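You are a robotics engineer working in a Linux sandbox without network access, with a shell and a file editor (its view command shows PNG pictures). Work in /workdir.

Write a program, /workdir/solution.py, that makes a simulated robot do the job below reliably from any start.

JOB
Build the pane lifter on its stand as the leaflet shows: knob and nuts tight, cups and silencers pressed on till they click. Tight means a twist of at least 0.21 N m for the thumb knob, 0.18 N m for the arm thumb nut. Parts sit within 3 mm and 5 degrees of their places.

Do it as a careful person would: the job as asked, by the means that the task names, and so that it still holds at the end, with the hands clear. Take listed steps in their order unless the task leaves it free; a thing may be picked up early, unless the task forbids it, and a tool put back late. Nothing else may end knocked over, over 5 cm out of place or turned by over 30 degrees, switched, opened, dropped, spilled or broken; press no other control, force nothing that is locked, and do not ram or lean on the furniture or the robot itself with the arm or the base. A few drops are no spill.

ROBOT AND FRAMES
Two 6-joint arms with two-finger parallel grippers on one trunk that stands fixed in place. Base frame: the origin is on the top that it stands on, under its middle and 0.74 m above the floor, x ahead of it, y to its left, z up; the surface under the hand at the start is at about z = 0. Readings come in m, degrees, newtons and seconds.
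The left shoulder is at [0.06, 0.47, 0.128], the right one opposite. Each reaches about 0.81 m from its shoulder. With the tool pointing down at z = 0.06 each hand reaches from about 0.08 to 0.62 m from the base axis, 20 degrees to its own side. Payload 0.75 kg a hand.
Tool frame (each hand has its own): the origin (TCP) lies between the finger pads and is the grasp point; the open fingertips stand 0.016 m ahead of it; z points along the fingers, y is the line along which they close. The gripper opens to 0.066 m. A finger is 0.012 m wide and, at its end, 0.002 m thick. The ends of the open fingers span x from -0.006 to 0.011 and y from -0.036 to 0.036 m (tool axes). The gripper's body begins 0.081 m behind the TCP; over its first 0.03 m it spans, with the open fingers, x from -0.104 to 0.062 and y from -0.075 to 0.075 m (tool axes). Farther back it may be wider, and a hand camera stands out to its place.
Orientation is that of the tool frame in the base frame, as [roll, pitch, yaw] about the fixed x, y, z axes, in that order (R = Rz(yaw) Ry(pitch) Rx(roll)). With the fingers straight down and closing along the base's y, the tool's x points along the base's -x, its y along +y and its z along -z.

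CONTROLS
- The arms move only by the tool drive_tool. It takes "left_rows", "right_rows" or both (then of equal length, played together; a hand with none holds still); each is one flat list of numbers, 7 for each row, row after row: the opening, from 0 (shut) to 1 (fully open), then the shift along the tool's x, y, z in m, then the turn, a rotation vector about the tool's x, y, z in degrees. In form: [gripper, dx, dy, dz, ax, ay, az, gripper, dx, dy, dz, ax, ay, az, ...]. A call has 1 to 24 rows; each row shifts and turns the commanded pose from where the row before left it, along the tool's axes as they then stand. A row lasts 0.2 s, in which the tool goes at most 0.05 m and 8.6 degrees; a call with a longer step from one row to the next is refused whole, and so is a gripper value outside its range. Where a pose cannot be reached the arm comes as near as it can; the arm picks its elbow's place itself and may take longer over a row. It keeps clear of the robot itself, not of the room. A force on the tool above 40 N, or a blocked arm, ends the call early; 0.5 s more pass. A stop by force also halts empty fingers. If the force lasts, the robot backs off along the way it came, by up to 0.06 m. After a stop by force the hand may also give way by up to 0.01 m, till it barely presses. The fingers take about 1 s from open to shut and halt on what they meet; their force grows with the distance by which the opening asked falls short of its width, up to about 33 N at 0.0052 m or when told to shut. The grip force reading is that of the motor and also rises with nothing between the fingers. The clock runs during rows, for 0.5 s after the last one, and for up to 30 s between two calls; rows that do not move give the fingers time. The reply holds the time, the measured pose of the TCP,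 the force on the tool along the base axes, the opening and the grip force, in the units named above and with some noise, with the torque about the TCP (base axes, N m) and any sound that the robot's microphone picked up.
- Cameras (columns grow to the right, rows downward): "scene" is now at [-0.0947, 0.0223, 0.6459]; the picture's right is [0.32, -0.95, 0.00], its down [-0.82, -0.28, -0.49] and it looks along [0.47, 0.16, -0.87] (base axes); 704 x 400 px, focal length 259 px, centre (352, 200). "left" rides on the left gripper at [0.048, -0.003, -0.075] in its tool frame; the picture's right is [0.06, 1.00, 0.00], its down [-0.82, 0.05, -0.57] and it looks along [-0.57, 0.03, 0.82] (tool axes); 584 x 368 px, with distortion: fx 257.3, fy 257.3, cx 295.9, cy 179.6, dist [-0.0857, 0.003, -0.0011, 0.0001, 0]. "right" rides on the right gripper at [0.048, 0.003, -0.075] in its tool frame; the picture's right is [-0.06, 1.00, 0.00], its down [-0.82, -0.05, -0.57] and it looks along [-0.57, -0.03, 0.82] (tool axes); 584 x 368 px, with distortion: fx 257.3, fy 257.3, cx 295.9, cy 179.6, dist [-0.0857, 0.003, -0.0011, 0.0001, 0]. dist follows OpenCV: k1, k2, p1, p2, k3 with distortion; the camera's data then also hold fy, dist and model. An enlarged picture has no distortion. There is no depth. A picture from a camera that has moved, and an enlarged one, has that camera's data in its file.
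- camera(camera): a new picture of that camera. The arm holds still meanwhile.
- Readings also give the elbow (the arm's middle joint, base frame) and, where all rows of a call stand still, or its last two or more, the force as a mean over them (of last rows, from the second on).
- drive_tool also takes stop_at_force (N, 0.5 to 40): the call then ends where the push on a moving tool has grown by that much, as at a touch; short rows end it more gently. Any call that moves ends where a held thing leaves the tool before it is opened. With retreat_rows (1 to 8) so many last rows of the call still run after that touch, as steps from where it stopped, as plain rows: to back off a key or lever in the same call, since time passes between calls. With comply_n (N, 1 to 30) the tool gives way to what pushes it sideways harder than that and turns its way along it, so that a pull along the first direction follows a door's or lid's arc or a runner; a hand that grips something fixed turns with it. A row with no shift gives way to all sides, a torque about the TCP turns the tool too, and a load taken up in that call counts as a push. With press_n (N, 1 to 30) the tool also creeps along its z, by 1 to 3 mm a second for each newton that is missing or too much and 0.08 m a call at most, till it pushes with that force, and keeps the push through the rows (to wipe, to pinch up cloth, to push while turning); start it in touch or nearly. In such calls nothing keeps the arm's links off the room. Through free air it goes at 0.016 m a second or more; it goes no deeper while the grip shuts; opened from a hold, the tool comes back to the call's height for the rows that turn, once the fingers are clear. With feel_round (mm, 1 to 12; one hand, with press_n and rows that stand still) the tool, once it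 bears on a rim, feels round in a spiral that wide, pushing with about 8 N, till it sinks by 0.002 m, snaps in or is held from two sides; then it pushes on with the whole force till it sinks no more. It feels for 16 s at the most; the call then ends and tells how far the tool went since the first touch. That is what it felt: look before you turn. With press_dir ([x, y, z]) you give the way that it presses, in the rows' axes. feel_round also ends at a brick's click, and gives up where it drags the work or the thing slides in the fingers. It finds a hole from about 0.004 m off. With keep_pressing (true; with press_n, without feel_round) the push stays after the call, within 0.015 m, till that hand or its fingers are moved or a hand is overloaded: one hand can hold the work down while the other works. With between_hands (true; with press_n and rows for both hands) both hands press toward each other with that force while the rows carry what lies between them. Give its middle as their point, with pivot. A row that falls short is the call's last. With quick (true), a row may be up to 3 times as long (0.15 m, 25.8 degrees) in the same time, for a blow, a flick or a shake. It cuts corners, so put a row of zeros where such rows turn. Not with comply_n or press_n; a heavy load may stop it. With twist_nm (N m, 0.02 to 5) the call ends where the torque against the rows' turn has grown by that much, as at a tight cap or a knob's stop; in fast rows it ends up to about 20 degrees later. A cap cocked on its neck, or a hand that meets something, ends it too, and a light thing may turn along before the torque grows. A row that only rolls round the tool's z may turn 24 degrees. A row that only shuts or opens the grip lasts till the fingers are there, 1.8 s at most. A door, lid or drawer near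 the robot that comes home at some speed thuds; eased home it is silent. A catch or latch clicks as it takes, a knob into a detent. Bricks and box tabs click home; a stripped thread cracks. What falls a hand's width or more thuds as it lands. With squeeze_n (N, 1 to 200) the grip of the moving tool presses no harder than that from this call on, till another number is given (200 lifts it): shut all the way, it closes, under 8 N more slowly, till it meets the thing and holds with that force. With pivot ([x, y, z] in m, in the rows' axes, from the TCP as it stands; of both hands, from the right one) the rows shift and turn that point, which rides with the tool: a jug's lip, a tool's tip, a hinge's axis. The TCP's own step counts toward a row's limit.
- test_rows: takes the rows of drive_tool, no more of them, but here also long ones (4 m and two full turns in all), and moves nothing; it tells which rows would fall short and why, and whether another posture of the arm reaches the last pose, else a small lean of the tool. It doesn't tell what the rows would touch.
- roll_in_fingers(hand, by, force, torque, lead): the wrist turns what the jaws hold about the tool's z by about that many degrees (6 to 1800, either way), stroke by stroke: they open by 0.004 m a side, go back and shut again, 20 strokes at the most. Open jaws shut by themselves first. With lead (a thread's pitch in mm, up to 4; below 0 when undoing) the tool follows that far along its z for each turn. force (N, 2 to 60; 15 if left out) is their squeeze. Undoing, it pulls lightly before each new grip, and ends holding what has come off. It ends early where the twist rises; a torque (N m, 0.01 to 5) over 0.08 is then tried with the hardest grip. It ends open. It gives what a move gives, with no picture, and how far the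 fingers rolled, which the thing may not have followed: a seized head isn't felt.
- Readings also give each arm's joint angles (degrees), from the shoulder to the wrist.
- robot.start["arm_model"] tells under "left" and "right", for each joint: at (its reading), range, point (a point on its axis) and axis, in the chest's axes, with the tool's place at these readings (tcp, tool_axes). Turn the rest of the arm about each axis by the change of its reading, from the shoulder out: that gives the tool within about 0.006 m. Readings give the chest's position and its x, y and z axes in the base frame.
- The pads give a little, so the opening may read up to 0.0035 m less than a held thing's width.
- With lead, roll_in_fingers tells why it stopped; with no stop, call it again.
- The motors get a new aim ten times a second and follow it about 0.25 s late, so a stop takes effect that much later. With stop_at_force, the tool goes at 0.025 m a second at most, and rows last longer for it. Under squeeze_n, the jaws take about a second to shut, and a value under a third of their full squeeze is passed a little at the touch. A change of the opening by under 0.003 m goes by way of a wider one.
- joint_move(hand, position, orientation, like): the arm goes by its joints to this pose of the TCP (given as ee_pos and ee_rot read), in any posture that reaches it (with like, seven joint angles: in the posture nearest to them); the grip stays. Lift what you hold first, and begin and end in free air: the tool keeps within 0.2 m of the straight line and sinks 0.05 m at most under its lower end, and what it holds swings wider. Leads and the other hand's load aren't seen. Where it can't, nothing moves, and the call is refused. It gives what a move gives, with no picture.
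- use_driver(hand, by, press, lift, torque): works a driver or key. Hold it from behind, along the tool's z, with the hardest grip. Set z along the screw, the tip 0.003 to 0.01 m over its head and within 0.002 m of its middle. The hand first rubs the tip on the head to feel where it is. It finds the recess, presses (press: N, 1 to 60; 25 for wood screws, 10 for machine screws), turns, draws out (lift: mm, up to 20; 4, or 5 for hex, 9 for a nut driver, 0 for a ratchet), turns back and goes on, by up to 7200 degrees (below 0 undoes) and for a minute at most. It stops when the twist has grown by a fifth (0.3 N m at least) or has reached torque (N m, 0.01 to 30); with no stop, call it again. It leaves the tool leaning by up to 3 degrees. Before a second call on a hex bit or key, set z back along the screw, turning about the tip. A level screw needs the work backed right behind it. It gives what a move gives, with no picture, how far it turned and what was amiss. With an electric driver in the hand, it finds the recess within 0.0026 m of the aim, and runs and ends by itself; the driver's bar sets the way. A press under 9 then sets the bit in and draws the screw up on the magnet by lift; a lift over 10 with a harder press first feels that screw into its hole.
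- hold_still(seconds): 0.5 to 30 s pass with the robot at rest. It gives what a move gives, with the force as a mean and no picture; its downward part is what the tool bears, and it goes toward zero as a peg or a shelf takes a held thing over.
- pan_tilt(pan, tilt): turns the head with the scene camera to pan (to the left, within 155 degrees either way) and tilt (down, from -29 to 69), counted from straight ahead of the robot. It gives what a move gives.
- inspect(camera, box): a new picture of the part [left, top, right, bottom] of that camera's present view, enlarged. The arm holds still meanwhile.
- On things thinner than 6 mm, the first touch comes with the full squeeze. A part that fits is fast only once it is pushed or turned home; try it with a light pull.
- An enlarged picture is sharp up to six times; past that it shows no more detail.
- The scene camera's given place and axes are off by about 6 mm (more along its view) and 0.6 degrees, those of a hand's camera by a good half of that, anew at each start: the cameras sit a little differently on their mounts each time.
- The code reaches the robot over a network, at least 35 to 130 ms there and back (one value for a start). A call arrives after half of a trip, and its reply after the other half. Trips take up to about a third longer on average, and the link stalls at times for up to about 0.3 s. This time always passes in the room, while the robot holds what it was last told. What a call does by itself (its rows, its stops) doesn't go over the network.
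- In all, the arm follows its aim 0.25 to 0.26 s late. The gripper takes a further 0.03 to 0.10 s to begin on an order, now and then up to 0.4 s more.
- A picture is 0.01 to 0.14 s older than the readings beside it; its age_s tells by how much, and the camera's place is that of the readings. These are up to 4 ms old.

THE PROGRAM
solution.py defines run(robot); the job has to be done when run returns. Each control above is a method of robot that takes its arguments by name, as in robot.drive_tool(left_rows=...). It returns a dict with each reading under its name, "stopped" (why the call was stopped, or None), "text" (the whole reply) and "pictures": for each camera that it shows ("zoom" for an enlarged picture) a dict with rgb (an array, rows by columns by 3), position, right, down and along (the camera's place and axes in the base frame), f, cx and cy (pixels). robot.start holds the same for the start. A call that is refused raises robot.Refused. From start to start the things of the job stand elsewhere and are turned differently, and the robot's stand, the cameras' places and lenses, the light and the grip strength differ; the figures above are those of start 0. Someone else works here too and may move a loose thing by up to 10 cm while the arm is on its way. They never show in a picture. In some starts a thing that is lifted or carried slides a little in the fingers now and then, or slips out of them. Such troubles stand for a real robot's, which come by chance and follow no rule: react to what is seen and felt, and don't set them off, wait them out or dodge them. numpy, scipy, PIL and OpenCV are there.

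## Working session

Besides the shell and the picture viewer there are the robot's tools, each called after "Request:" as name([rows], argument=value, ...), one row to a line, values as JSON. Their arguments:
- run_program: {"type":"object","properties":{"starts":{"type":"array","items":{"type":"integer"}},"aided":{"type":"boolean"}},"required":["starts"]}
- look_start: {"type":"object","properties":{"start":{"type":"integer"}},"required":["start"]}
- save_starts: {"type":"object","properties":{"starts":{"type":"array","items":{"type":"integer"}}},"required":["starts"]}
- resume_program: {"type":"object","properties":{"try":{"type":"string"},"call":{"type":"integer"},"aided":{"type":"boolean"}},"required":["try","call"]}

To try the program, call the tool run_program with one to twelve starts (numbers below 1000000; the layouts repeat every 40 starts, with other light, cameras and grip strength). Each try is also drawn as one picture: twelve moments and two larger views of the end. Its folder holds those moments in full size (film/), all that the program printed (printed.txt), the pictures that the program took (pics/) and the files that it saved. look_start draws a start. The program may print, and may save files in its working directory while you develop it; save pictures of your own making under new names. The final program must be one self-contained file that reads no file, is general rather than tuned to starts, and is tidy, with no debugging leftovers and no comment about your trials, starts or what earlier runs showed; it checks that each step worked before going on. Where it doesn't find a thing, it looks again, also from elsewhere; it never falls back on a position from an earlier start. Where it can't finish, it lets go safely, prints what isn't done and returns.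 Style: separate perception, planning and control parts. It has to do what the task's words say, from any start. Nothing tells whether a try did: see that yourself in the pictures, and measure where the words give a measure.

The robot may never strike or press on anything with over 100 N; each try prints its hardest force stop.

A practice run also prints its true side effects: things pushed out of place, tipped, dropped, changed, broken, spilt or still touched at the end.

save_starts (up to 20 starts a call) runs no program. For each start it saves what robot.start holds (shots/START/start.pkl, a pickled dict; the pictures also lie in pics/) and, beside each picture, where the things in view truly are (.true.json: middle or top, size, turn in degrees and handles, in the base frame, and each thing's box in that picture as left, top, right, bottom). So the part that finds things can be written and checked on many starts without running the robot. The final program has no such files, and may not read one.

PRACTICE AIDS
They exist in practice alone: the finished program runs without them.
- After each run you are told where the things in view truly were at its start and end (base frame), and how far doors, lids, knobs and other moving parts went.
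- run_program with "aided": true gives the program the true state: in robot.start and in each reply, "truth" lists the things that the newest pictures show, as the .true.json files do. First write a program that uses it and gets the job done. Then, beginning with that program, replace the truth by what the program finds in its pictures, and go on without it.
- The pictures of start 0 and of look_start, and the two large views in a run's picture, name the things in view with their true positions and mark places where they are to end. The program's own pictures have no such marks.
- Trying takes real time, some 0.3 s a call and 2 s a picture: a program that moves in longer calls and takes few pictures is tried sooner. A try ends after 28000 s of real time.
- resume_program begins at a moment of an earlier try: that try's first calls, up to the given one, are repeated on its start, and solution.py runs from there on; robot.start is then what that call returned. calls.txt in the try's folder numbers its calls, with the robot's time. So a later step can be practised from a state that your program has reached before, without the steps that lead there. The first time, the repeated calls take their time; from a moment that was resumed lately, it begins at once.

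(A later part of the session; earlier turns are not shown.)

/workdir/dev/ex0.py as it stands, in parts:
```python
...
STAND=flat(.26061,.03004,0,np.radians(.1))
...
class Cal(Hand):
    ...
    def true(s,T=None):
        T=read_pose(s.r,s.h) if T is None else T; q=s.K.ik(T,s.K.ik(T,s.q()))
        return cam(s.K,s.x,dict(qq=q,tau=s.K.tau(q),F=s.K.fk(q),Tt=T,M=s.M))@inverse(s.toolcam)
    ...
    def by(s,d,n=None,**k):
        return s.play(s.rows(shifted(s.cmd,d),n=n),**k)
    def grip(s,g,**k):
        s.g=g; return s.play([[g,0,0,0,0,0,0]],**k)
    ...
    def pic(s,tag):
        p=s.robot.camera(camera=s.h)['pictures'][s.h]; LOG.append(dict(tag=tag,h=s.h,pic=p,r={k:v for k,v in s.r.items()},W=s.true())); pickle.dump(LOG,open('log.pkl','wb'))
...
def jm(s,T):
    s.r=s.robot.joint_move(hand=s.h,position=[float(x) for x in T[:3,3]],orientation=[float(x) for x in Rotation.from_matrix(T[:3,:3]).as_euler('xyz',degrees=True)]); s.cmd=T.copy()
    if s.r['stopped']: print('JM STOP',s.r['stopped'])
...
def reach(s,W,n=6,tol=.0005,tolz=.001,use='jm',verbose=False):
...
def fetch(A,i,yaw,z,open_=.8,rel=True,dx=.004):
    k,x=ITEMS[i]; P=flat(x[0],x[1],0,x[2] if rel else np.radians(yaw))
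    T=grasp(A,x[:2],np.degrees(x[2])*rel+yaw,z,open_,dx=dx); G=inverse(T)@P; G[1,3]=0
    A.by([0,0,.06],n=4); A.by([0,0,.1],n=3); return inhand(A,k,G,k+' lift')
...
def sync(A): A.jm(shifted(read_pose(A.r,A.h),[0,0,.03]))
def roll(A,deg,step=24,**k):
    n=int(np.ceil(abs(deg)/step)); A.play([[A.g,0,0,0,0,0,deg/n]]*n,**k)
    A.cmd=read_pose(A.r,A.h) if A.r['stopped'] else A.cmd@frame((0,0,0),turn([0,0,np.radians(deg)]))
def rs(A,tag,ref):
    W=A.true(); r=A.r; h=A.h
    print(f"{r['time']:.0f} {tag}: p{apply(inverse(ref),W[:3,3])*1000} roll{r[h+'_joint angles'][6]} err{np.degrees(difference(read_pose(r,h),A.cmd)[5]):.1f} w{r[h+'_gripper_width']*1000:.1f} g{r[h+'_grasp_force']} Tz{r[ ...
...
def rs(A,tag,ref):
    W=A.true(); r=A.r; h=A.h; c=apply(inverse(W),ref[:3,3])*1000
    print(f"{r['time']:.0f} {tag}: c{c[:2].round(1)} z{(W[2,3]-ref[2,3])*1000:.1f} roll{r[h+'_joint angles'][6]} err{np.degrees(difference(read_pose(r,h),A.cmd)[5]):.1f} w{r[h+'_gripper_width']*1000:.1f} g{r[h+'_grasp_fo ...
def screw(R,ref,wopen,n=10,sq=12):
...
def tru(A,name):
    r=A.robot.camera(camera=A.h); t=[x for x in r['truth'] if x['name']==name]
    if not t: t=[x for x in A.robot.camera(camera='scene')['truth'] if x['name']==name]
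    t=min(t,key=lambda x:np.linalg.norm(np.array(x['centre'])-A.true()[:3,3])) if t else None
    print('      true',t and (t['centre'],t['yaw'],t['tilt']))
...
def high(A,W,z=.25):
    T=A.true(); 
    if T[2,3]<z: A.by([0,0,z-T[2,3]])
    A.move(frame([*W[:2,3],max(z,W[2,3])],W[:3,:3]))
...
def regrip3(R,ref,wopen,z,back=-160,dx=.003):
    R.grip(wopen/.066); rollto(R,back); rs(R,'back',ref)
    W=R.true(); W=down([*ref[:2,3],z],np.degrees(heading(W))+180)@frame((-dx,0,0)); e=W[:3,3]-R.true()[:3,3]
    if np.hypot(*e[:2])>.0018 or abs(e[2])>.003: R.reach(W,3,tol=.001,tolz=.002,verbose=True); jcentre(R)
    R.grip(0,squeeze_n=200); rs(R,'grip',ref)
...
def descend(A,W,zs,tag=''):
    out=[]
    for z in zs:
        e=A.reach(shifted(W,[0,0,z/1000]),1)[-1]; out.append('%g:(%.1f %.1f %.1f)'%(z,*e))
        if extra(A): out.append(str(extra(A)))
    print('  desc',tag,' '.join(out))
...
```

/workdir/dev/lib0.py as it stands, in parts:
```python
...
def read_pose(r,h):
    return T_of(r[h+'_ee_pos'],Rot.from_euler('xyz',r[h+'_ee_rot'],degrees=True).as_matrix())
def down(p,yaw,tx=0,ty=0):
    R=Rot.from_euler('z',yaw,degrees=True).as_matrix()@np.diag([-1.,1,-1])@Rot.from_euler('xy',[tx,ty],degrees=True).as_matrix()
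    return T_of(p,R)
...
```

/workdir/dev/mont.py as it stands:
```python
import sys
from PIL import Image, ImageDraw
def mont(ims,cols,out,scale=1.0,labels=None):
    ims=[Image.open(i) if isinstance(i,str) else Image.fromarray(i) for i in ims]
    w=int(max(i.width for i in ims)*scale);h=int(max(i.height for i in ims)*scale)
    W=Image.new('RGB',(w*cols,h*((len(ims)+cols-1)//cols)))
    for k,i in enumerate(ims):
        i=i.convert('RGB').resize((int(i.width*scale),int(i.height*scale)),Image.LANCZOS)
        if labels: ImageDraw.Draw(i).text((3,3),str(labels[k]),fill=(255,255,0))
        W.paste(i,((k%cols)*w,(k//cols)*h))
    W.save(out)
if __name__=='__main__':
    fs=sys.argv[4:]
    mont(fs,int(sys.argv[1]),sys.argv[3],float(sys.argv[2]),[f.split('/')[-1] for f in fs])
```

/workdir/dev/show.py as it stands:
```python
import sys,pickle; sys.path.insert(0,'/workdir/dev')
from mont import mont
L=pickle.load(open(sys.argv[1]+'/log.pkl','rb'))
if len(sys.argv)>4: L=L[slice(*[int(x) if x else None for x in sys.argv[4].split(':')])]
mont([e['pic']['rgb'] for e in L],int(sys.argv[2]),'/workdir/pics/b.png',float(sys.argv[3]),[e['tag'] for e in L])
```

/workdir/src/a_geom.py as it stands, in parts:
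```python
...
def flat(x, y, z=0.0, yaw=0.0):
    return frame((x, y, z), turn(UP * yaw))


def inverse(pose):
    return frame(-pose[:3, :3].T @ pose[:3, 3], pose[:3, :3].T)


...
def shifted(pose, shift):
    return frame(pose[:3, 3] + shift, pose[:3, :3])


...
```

View /workdir/pics/b.png

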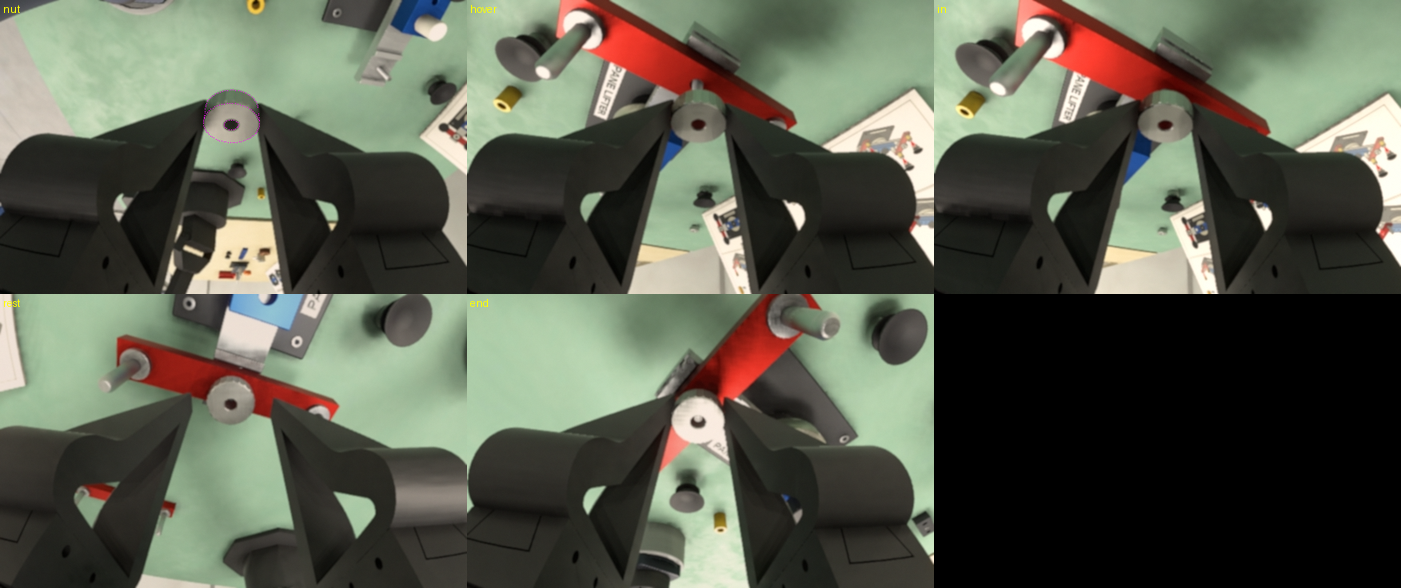

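```bash
cd /workdir; head -12 runs/030_start1/printed.txt
```

```text
STOP in row 1 (right hand): the force on the tool passed its limit at 40 N (the readings are from after the stop) [sync]
  reach 0.2/-0.5
  nut inhand q0.92 origin [0.71 0.14 0.2 ] rot [ 0.14  1.51 -0.04]
  desc  45:(-0.8 -0.2 -0.4) [('stops so far', '1, the hardest at 40 N')] 25:(-0.1 0.1 -0.2) [('stops so far', '1, the hardest at 40 N')]
  reach 0.2/0.1
  desc  12:(-0.1 0.7 -0.3) [('stops so far', '1, the hardest at 40 N')] 10:(-0.3 -0.4 -0.2) [('stops so far', '1, the hardest at 40 N')] 8:(-0.3 -0.7 0.2) [('stops so far', '1, the hardest at 40 N')] 6:(-1.1 -1.0 -0.1) [('stops so far', '1, the hardest at 40 N')] 4:(-1.1 -1.1 1.5) [('stops so far', '1, the hardest at 40 N')] 2:(-0.9 -0.9 3.2) [('stops so far', '1, the hardest at 40 N')]
      true ([0.26, 0.126, 0.088], -153.0, 0)
      true ([0.26, 0.126, 0.088], -153.0, 0)
  reach 0.7/-2.1 1.4/0.5 0.6/-0.5 0.7/-1.3 0.6/-1.2 0.8/-0.5
423 grip: c[4.2 1.2] z20.7 roll162.9 err0.1 w24.0 g27.5 Tz-0.02 ('stops so far', '1, the hardest at 40 N')
429 turn: c[3.7 1.1] z20.9 roll-159.3 err0.7 w24.1 g27.1 Tz0.03 ('stops so far', '1, the hardest at 40 N')
433 back: c[2.  0.4] z20.9 roll159.5 err-0.3 w36.0 g0.0 Tz-0.02 ('stops so far', '1, the hardest at 40 N')
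```

```bash
cd /workdir; sed -i "s/'stopped','truth'/'stopped','stops','truth'/g" dev/ex0.py; cat > solution.py <<'EOF'
import sys; sys.path.insert(0,'/workdir/dev')
from ex0 import *
def run(robot):
    L,R=Cal(robot,'left'),Cal(robot,'right'); L.g=0; ref=STAND@flat(0,.098,.074)
    L.grip(.036/.066); L.jm(shifted(read_pose(L.r,'left'),[0,0,0])); regrip3(L,ref,.036,.074+.022,back=-60)
    for i in range(10):
        roll(L,3,step=1.5); rs(L,'t',ref)
        if i%3==2: tru(L,'arm thumb nut')
    L.grip(.036/.066); rs(L,'open',ref); tru(L,'arm thumb nut'); sync(L); high(L,down([.15,0.0,.2],-60),.2)
    G=fetch(L,4,-80,.015+.008,.55,rel=False)
    for j,(i,z0,zs) in enumerate(((4,.0767,[38,35,33,31,28,22,15,8,3,0,-2]),(11,.1007,[14,12,10,8,6,4,2,0,-2,-4]))):
        if j: G=fetch(L,11,-80,.015+.003,.8,rel=False)
        P=STAND@flat(-.06,.098,z0,np.radians(-90)); W=P@inverse(G); high(L,W,.2)
        descend(L,W,[zs[0]+20]); L.reach(shifted(W,[0,0,zs[0]/1000+.002]),verbose=True); L.pic('hover'); descend(L,W,zs); L.pic('in'); tru(L,['buffer sleeve','bellows suction cup'][j])
        if j==0: L.grip(.5); sync(L); L.by([0,0,.06]); L.pic('up'); tru(L,'buffer sleeve'); high(L,down([.144,0.045,.2],-80),.2)
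EOF
```

```text
(no output)
```

Request:
resume_program(try="runs/030_start1", call=336, aided=true)

```text
start 1: the program ran to its end; ended at 580 s after 91 calls; force stops 3, the hardest at 45 N; side effects: pl cup0 is still touched; picture: runs/031_start1/film.png
truly, at the start (base frame, m): main beam middle [0.052, 0.273, 0.018], turned -113.0 degrees; vacuum ejector middle [0.431, 0.462, 0.011], turned 52.0 degrees; cross arm middle [0.225, 0.225, 0.025], turned 98.0 degrees; buffer sleeve middle [0.279, -0.322, 0.012], turned 124.0 degrees; buffer sleeve middle [0.118, -0.034, 0.012], turned 125.0 degrees; cross arm middle [0.353, 0.363, 0.025], turned -94.0 degrees; buffer sleeve middle [0.204, -0.439, 0.012], turned 6.0 degrees; buffer sleeve middle [0.382, -0.407, 0.012], turned -171.0 degrees; thumb knob middle [0.202, -0.09, 0.01], turned 177.0 degrees; arm thumb nut middle [0.515, -0.304, 0.008], turned -133.0 degrees; exhaust silencer middle [0.318, -0.071, 0.016], turned 79.0 degrees; bellows suction cup middle [0.144, 0.045, 0.016], turned 131.0 degrees; bellows suction cup middle [0.382, 0.04, 0.016], turned 131.0 degrees; arm thumb nut middle [0.1, -0.107, 0.008], turned -178.0 degrees; exhaust silencer middle [0.214, -0.204, 0.016], turned 110.0 degrees; bellows suction cup middle [0.413, -0.099, 0.016], turned -44.0 degrees
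truly, at the end (base frame, m): main beam middle [0.26, 0.029, 0.068], turned -90.0 degrees; vacuum ejector middle [0.26, 0.031, 0.073], turned -88.0 degrees; cross arm middle [0.256, 0.126, 0.09], turned 89.0 degrees; buffer sleeve middle [0.279, -0.322, 0.012], turned 124.0 degrees; buffer sleeve middle [0.197, 0.127, 0.082], turned 70.0 degrees; cross arm middle [0.353, 0.363, 0.025], turned -94.0 degrees; buffer sleeve middle [0.204, -0.439, 0.012], turned 6.0 degrees; buffer sleeve middle [0.382, -0.407, 0.012], turned -171.0 degrees; thumb knob middle [0.26, 0.03, 0.093], turned -176.0 degrees; arm thumb nut middle [0.515, -0.304, 0.008], turned -133.0 degrees; exhaust silencer middle [0.261, -0.011, 0.09], turned 79.0 degrees; bellows suction cup middle [0.202, 0.125, 0.118], turned 127.0 degrees; bellows suction cup middle [0.382, 0.04, 0.016], turned 131.0 degrees; arm thumb nut middle [0.264, 0.093, 0.016], turned -153.0 degrees; exhaust silencer middle [0.214, -0.204, 0.016], turned 110.0 degrees; bellows suction cup middle [0.413, -0.099, 0.016], turned -44.0 degrees
499 back: c[ 4.4 -0.5] z21.0 roll59.7 err-0.3 w35.6 g0.0 Tz-0.05
501 grip: c[3.6 1.4] z20.8 roll60.2 err0.1 w4.8 g27.0 Tz0.03
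502 t: c[3.4 1.4] z20.8 roll57.6 err0.5 w4.8 g27.0 Tz0.06
503 t: c[3.4 1.5] z20.8 roll54.9 err0.7 w4.8 g27.4 Tz0.13
504 t: c[3.2 1.5] z20.8 roll51.5 err0.3 w4.8 g27.6 Tz-0.02
      true ([0.264, 0.093, 0.016], -153.0, 180)
505 t: c[3.1 1.5] z20.8 roll48.2 err0.1 w4.8 g27.2 Tz-0.01
506 t: c[3.1 1.6] z20.6 roll45.7 err0.5 w4.9 g27.2 Tz0.07
508 t: c[3.  1.6] z20.6 roll42.6 err0.4 w4.9 g27.1 Tz0.13
      true ([0.264, 0.093, 0.016], -153.0, 180)
509 t: c[2.9 1.6] z20.6 roll40.0 err0.7 w4.9 g26.9 Tz0.13
510 t: c[2.7 1.6] z20.6 roll37.0 err0.7 w4.8 g26.4 Tz0.11
511 t: c[2.6 1.6] z20.6 roll33.5 err0.2 w4.8 g27.2 Tz0.07
      true ([0.264, 0.093, 0.016], -153.0, 180)
512 t: c[2.5 1.7] z20.6 roll30.7 err0.3 w4.8 g27.0 Tz0.14
513 open: c[ 2.7 -1.1] z20.6 roll29.8 err-0.3 w35.9 g0.1 Tz0.0
      true ([0.264, 0.093, 0.016], -153.0, 180)
  reach 0.4/0.1
523 shut: p[ 0.5  -3.66 22.66] tilt[0.02 0.1 ] w16.6 g26.8 F[-0.3, -2.7, 7.6] c-r[ 0.3  -1.83  3.33]
  sl lift inhand q0.83 origin [0.31 0.12 1.23] rot [ 0.35 -1.3  -0.01]
  desc  58:(0.4 0.1 0.1)
  reach 0.4/-0.2
JM STOP stopped (left hand): the force on the tool passed its limit at 45 N (the readings are from after the stop); the commanded pose is now the measured one
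JM STOP stopped (left hand): the force on the tool passed its limit at 44 N (the readings are from after the stop); the commanded pose is now the measured one
  desc  38:(0.4 0.1 -0.3) 35:(0.3 0.3 -0.2) 33:(0.4 -0.1 0.6) 31:(-1.0 -0.5 0.2) 28:(-1.1 -0.4 0.6) 22:(-2.0 -1.3 4.4) 15:(-2.9 -3.1 8.2) 8:(-3.4 -3.8 9.9) 3:(-3.7 -4.6 13.1) 0:(-3.1 -5.4 17.7) -2:(-3.3 -5.3 19.5)
      true ([0.199, 0.123, 0.115], 125.0, 1)
      true ([0.201, 0.128, 0.09], 70.0, 0)
  reach 2.0/0.2 5.2/-2.9 4.4/-2.9 2.9/-1.5 1.6/-2.3 2.4/0.3
558 shut: p[ 3.09 -4.52 19.82] tilt[ 0.76 -0.13] w33.8 g26.8 F[0.2, 0.0, 0.2] c-r[ 0.14 -6.59 14.66]
  cu lift inhand q0.74 origin [ 1.07 -0.41  0.07] rot [ 0.1   0.09 -0.02]
  desc  34:(1.1 1.4 -2.3)
  reach 4.2/-6.5 0.5/0.9 1.5/-1.6 4.8/-3.7 0.3/-1.2 1.7/-0.4
  desc  14:(1.0 1.0 -3.6) 12:(-0.3 -0.8 -0.1) 10:(-1.4 -0.6 -1.2) 8:(-1.3 0.5 -0.9) 6:(-0.3 0.3 -1.0) 4:(-0.3 0.6 0.4) 2:(-0.2 0.5 1.9) 0:(3.8 0.5 0.9) -2:(4.5 0.2 1.5) -4:(4.3 -0.4 2.4)
      true ([0.202, 0.125, 0.118], 127.0, 9)
```

```bash
cd /workdir; python3 dev/show.py runs/031_start1 3 0.8; tail -5 runs/031_start1/calls.txt
```

```text
423 577.7 s joint_move
424 578.6 s joint_move
425 579.6 s joint_move
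426 579.7 s camera
427 579.9 s camera
```

View /workdir/pics/b.png

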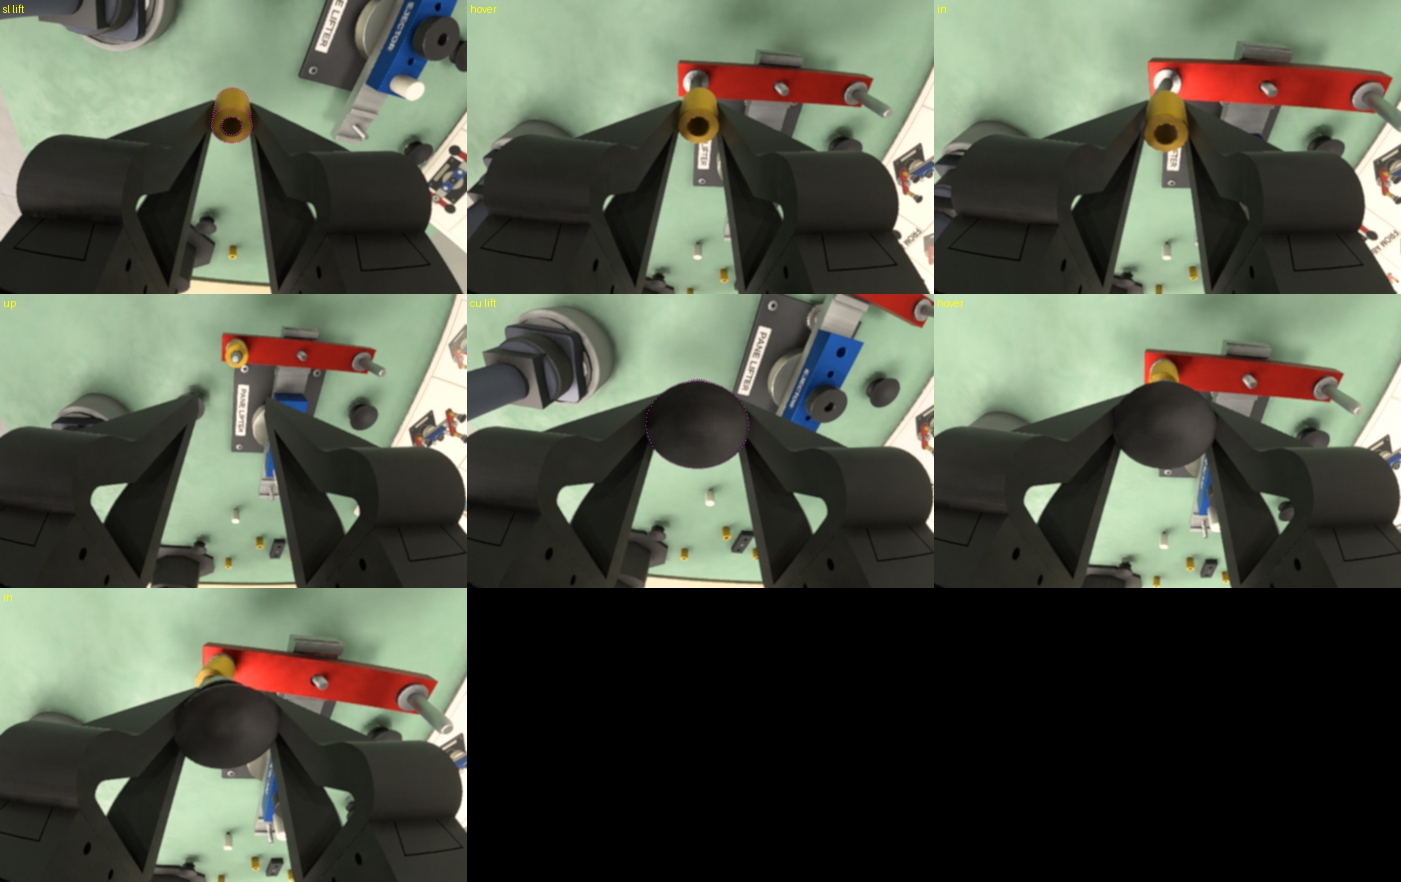

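```bash
cd /workdir; ls shots/0 shots/0/pics; python3 - <<'EOF'
import sys,pickle,json,glob; sys.path.insert(0,'/workdir/dev')
import numpy as np
np.set_printoptions(precision=3,suppress=True,linewidth=200)
sizes={}
for s in range(20):
    T={}
    for f in glob.glob(f'shots/{s}/pics/*.true.json'):
        j=json.load(open(f)); 
        for t in (j if isinstance(j,list) else j.get('things',j)):
            T[(t['name'],tuple(t.get('centre',t.get('top',[0]))))]=t
    for t in T.values(): sizes.setdefault(t['name'],set()).add(tuple(t['size']))
    st=[t for t in T.values() if 'stand' in t['name']]; lf=[t for t in T.values() if 'leaf' in t['name']]
    line=f'{s} n={len(T)} '
    if st:
        c=np.array(st[0]['centre']); line+=f"stand {c} {st[0]['yaw']} d={min(np.hypot(c[0]-.06,c[1]-y) for y in(.47,-.47)):.3f} "
    if lf: line+=f"leaf {lf[0]['centre']} {lf[0]['yaw']}"
    print(line)
for k,v in sizes.items(): print(k,v)
S=pickle.load(open('shots/3/start.pkl','rb')); print(S['arm_model']); print([k for k in S])
EOF
```

```text
shots/0:
pics
start.pkl

shots/0/pics:
000_left.json
000_left.png
000_left.true.json
000_right.json
000_right.png
000_right.true.json
000_scene.json
000_scene.png
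000_scene.true.json
0 n=16 
1 n=16 
2 n=16 
3 n=16 
4 n=16 
5 n=16 
6 n=16 
7 n=16 
8 n=16 
9 n=16 
10 n=16 
11 n=16 
12 n=16 
13 n=16 
14 n=16 
15 n=16 
16 n=16 
17 n=16 
18 n=16 
19 n=16 
main beam {(0.236, 0.032, 0.036)}
vacuum ejector {(0.106, 0.032, 0.022)}
cross arm {(0.024, 0.146, 0.05)}
buffer sleeve {(0.018, 0.017, 0.024)}
thumb knob {(0.032, 0.03, 0.019)}
arm thumb nut {(0.026, 0.025, 0.016)}
exhaust silencer {(0.016, 0.016, 0.031)}
bellows suction cup {(0.04, 0.04, 0.031)}
{'left': {'at': [52.34, 19.47, 0.0, 58.96, 0.01, 102.47, 52.02], 'range': [[-175.0, 175.0], [-104.0, 70.0], [0.0, 0.0], [2.0, 178.0], [-175.0, 175.0], [-105.0, 126.0], [-175.0, 175.0]], 'point': [[0.06, 0.47, -0.048], [0.06, 0.47, 0.0], [0.06, 0.47, 0.0], [0.1554, 0.3464, 0.263], [0.2751, 0.1913, 0.3031], [0.3349, 0.1137, 0.3232], [0.3339, 0.115, 0.2185]], 'axis': [[0.0, 0.0, -1.0], [0.7917, 0.6109, 0.0], [0.0, 0.0, 0.0], [0.7917, 0.6109, 0.0], [-0.5985, 0.7756, -0.2006], [0.7917, 0.6109, -0.0002], [0.0097, -0.0123, 0.9999]], 'slides': [False, False, False, False, False, False, False], 'tcp': [0.3331, 0.1161, 0.1235], 'tool_axes': [[-0.9999, 0.0048, 0.009], [0.0049, 0.9999, 0.0122], [-0.0089, 0.0122, -0.9999]]}, 'right': {'at': [50.43, 7.69, 0.0, 75.68, 0.02, 97.52, 50.43], 'range': [[-175.0, 175.0], [-104.0, 70.0], [0.0, 0.0], [2.0, 178.0], [-175.0, 175.0], [-105.0, 126.0], [-175.0, 175.0]], 'point': [[0.06, -0.47, -0.048], [0.06, -0.47, 0.0], [0.06, -0.47, 0.0], [0.1232, -0.3936, 0.2894], [0.2497, -0.2404, 0.3124], [0.313, -0.1639, 0.324], [0.312, -0.1651, 0.2192]], 'axis': [[0.0, 0.0, 1.0], [-0.7708, 0.6371, 0.0], [0.0, 0.0, 0.0], [-0.7708, 0.6371, 0.0], [0.6328, 0.7657, 0.1154], [-0.7708, 0.637, 0.0004], [-0.0102, -0.0118, -0.9999]], 'slides': [False, False, False, False, False, False, False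], 'tcp': [0.3111, -0.1662, 0.1243], 'tool_axes': [[-1.0, 0.0009, 0.0094], [0.0008, 0.9999, -0.0118], [-0.0094, -0.0118, -0.9999]]}}
['stopped', 'text', 'time', 'left_ee_pos', 'left_ee_rot', 'left_ft_force', 'left_ft_torque', 'left_gripper_width', 'left_grasp_force', 'left_joint angles', 'left_elbow', 'right_ee_pos', 'right_ee_rot', 'right_ft_force', 'right_ft_torque', 'right_gripper_width', 'right_grasp_force', 'right_joint angles', 'right_elbow', 'chest position', 'chest axes', 'head pan, tilt', 'pictures', 'arm_model']
```

```bash
cd /workdir; python3 - <<'EOF'
import sys,pickle; sys.path.insert(0,'/workdir/dev')
from mont import mont
ims=[pickle.load(open(f'shots/{s}/start.pkl','rb'))['pictures']['scene']['rgb'] for s in (2,3,5,6,8,9,10,11,12,14,16,19)]
mont(ims,3,'pics/b.png',0.8,[2,3,5,6,8,9,10,11,12,14,16,19])
import pickle
P=pickle.load(open('dev/ba_out.pkl','rb'))[0]
for k,p in P.items(): print(k,{a:round(float(b),2) for a,b in p.items()})
print(pickle.load(open('dev/finger.pkl','rb'))[0])
for s in (2,3,5,6,8,9):
    S=pickle.load(open(f'shots/{s}/start.pkl','rb')); p=S['pictures']['scene']; print(s,S['head pan, tilt'],p['position'],p['f'],S['left_ee_pos'],S['right_ee_pos'],S['chest position'])
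EOF
```

```text
sl {'r': 8.8, 'h': 24.0, 'ri': 4.41}
si {'r': 7.9, 'h': 31.0, 'zb': 9.26, 'rs': 3.88, 'ch': 0.98}
kn {'r': 15.82, 'h': 19.0, 'zb': 7.65, 'rh': 10.0, 'ri': 4.09}
nu {'r': 12.98, 'h': 16.0, 'zb': 6.9, 'rh': 9.0, 'ri': 3.25}
cu {'r': 19.77, 'h': 31.0, 'hl': 1.5, 'rn': 10.45, 'zn': 19.54, 'rb': 14.23, 'zb': 14.62, 'zc': 12.08, 'rc': 9.91}
st {'a': 59.76, 'b': 74.8, 't': 6.69, 'sa': 47.35, 'sb': 62.46, 'sr': 4.78, 'sh': 1.55, 'si': 2.03, 'l0': -54.03, 'l1': -39.25, 'lb': 40.66, 'rp': 20.0, 'rd': 33.99, 'z0': 33.93, 'z1': 49.27, 'rs': 3.6, 'zs': 92.51, 'py': 22.1, 'rpin': 2.42, 'zpin': 66.75, 'tp': 3.0}
be {'a': 117.79, 'b': 16.21, 't': 11.6, 'r0': 4.47, 'py': 22.05, 'r1': 2.88, 'sx': 97.63, 'rs': 2.56, 'zs': 36.0, 'x0': 77.93, 'x1': 84.45, 'x2': 111.45, 'x3': 117.71, 'hr': 3.61}
ej {'a': 52.85, 'b': 15.82, 't': 22.0, 'r0': 4.37, 'py': 22.25, 'r1': 2.94, 'sx': 41.24, 'r2': 4.17}
ar {'a': 72.82, 'b': 11.96, 't': 11.0, 'r0': 3.29, 'px': 60.11, 'rp': 3.83, 'zp': 50.0, 'rw': 8.92, 'tw': 3.71}
ho {'a': 15.0, 'b': 45.0, 't': 12.0, 'py': 26.0, 'r': 4.5, 'sr': 4.0}
[ 7.93067211e+00  1.49860788e+01 -3.66363448e-01  1.50645601e+01
 -2.26991172e+01  2.00776958e+00  1.73636805e+01  1.92553551e+01
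  9.31761018e+00 -1.95389362e-02  6.29896306e+00]
2 [16.2, 67.7] [-0.1028  0.0166  0.6378] 240.1 [0.3323, 0.1178, 0.2512] [0.3012, -0.1845, 0.253] [-0.0, -0.0, 0.1278]
3 [11.1, 61.7] [-0.0938  0.0129  0.6445] 331.1 [0.3331, 0.1165, 0.2516] [0.3112, -0.166, 0.2523] [-0.0002, -0.0, 0.1282]
5 [10.5, 55.9] [-0.0868  0.0135  0.6517] 302.6 [0.2874, 0.0275, 0.2511] [0.3073, -0.2833, 0.3219] [-0.0, 0.0, 0.128]
6 [6.1, 58.1] [-0.0885  0.0076  0.6488] 275.4 [0.3199, 0.1489, 0.2523] [0.3207, -0.1462, 0.2519] [-0.0001, 0.0001, 0.1283]
8 [10.8, 68.0] [-0.102   0.0111  0.6375] 275.0 [0.3481, 0.0591, 0.2507] [0.3009, -0.185, 0.2527] [-0.0, -0.0003, 0.128]
9 [3.6, 58.9] [-0.0892  0.0044  0.6479] 280.9 [0.2768, 0.0805, 0.278] [0.396, -0.4697, 0.2696] [-0.0001, -0.0, 0.128]
```

View /workdir/pics/b.png

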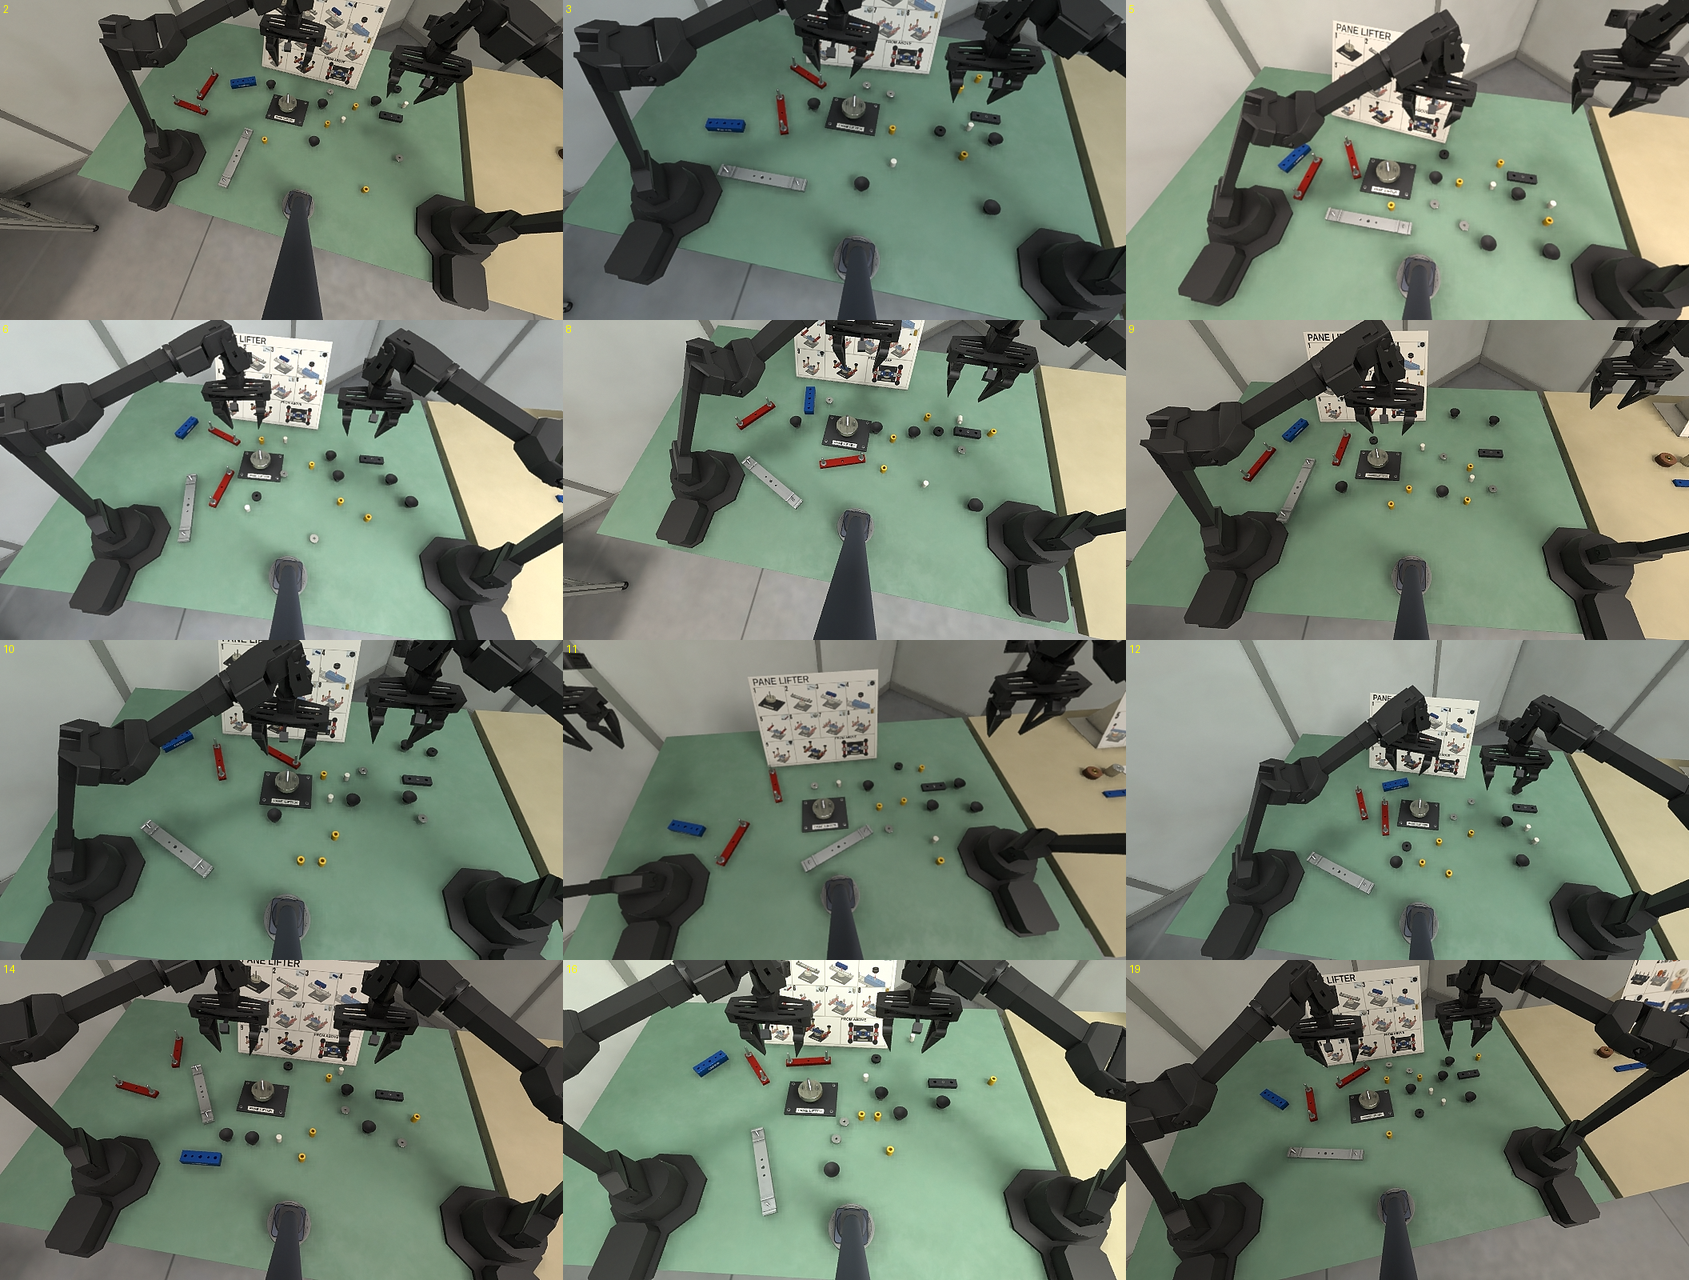

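```bash
cd /workdir; df -h . | tail -1; python3 - <<'EOF'
import sys,pickle,glob,json; sys.path.insert(0,'/workdir/dev')
from mont import mont
for r in ('002_start1','003_start1','006_start1','007_start1'):
    fs=sorted(glob.glob(f'runs/{r}/pics/*.png')); print(r,len(fs),[f.split('/')[-1] for f in fs][:40]); print(glob.glob(f'runs/{r}/*.pkl'))
EOF
cat runs/006_start1/solution.py
```

```text
/dev/vda        252G  2.0G   80G   3% /
002_start1 3 ['000_left.png', '000_right.png', '000_scene.png']
[]
003_start1 5 ['000_left.png', '000_right.png', '000_scene.png', '002_scene.png', '003_zoom.png']
[]
006_start1 33 ['000_left.png', '000_right.png', '000_scene.png', '005_right.png', '007_right.png', '009_right.png', '012_right.png', '014_right.png', '016_right.png', '019_right.png', '021_right.png', '023_right.png', '026_right.png', '028_right.png', '031_right.png', '033_right.png', '035_right.png', '038_right.png', '040_left.png', '042_left.png', '045_left.png', '047_left.png', '049_left.png', '052_left.png', '054_left.png', '057_left.png', '059_left.png', '062_left.png', '064_left.png', '067_left.png', '069_left.png', '071_left.png', '074_left.png']
['runs/006_start1/log.pkl']
007_start1 47 ['000_left.png', '000_right.png', '000_scene.png', '006_right.png', '007_zoom.png', '011_right.png', '012_zoom.png', '015_right.png', '016_zoom.png', '020_right.png', '021_zoom.png', '024_right.png', '026_zoom.png', '029_right.png', '030_zoom.png', '034_right.png', '035_zoom.png', '038_right.png', '039_zoom.png', '043_right.png', '044_zoom.png', '048_right.png', '049_zoom.png', '053_right.png', '054_zoom.png', '057_right.png', '058_zoom.png', '062_right.png', '063_zoom.png', '069_left.png', '070_zoom.png', '074_left.png', '075_zoom.png', '079_left.png', '080_zoom.png', '083_left.png', '084_zoom.png',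 '088_left.png', '089_zoom.png', '092_left.png']
['runs/007_start1/log.pkl']
import sys; sys.path.insert(0,'/workdir/dev')
from lib0 import *
def run(robot):
    t0=time.time()
    log=[]
    L,R=Hand(robot,'left'),Hand(robot,'right')
    rng=np.random.default_rng(1)
    L.go(down([0.3,0.5,0.3],0)); R.go(down([0.3,-0.5,0.3],0))
    for H,sg in((R,-1),(L,1)):
        for (x,y,z,yaw) in [(0.25,.3,.2,0),(0.2,.2,.2,30),(0.2,.1,.15,0),(0.2,.0,.15,0),(0.25,0,.15,45),(0.25,0,.15,90),(0.25,0.05,.15,-45),(0.3,.1,.15,-90),(0.33,.3,.15,-90),(0.3,.35,.15,0),(0.3,.35,.15,90),(0.15,.2,.15,45),(0.15,.2,.1,0),(0.2,.2,.3,0),(0.3,0.5,0.3,0)]:
            r=H.go(down([x,sg*y,z],-sg*yaw),still=2)
            c=robot.camera(camera=H.h)
            log.append(dict(h=H.h,cmd=H.cmd.copy(),r=slim(r),pic=c['pictures'][H.h],truth=c.get('truth')))
            print(H.h,r['time'],round(time.time()-t0,1),np.round(np.array(r[H.h+'_ee_pos'])-H.cmd[:3,3],4),r[H.h+'_joint angles'])
    print(c.keys(), c['text'])
    pickle.dump((slim(robot.start),log),open('log.pkl','wb'))
```

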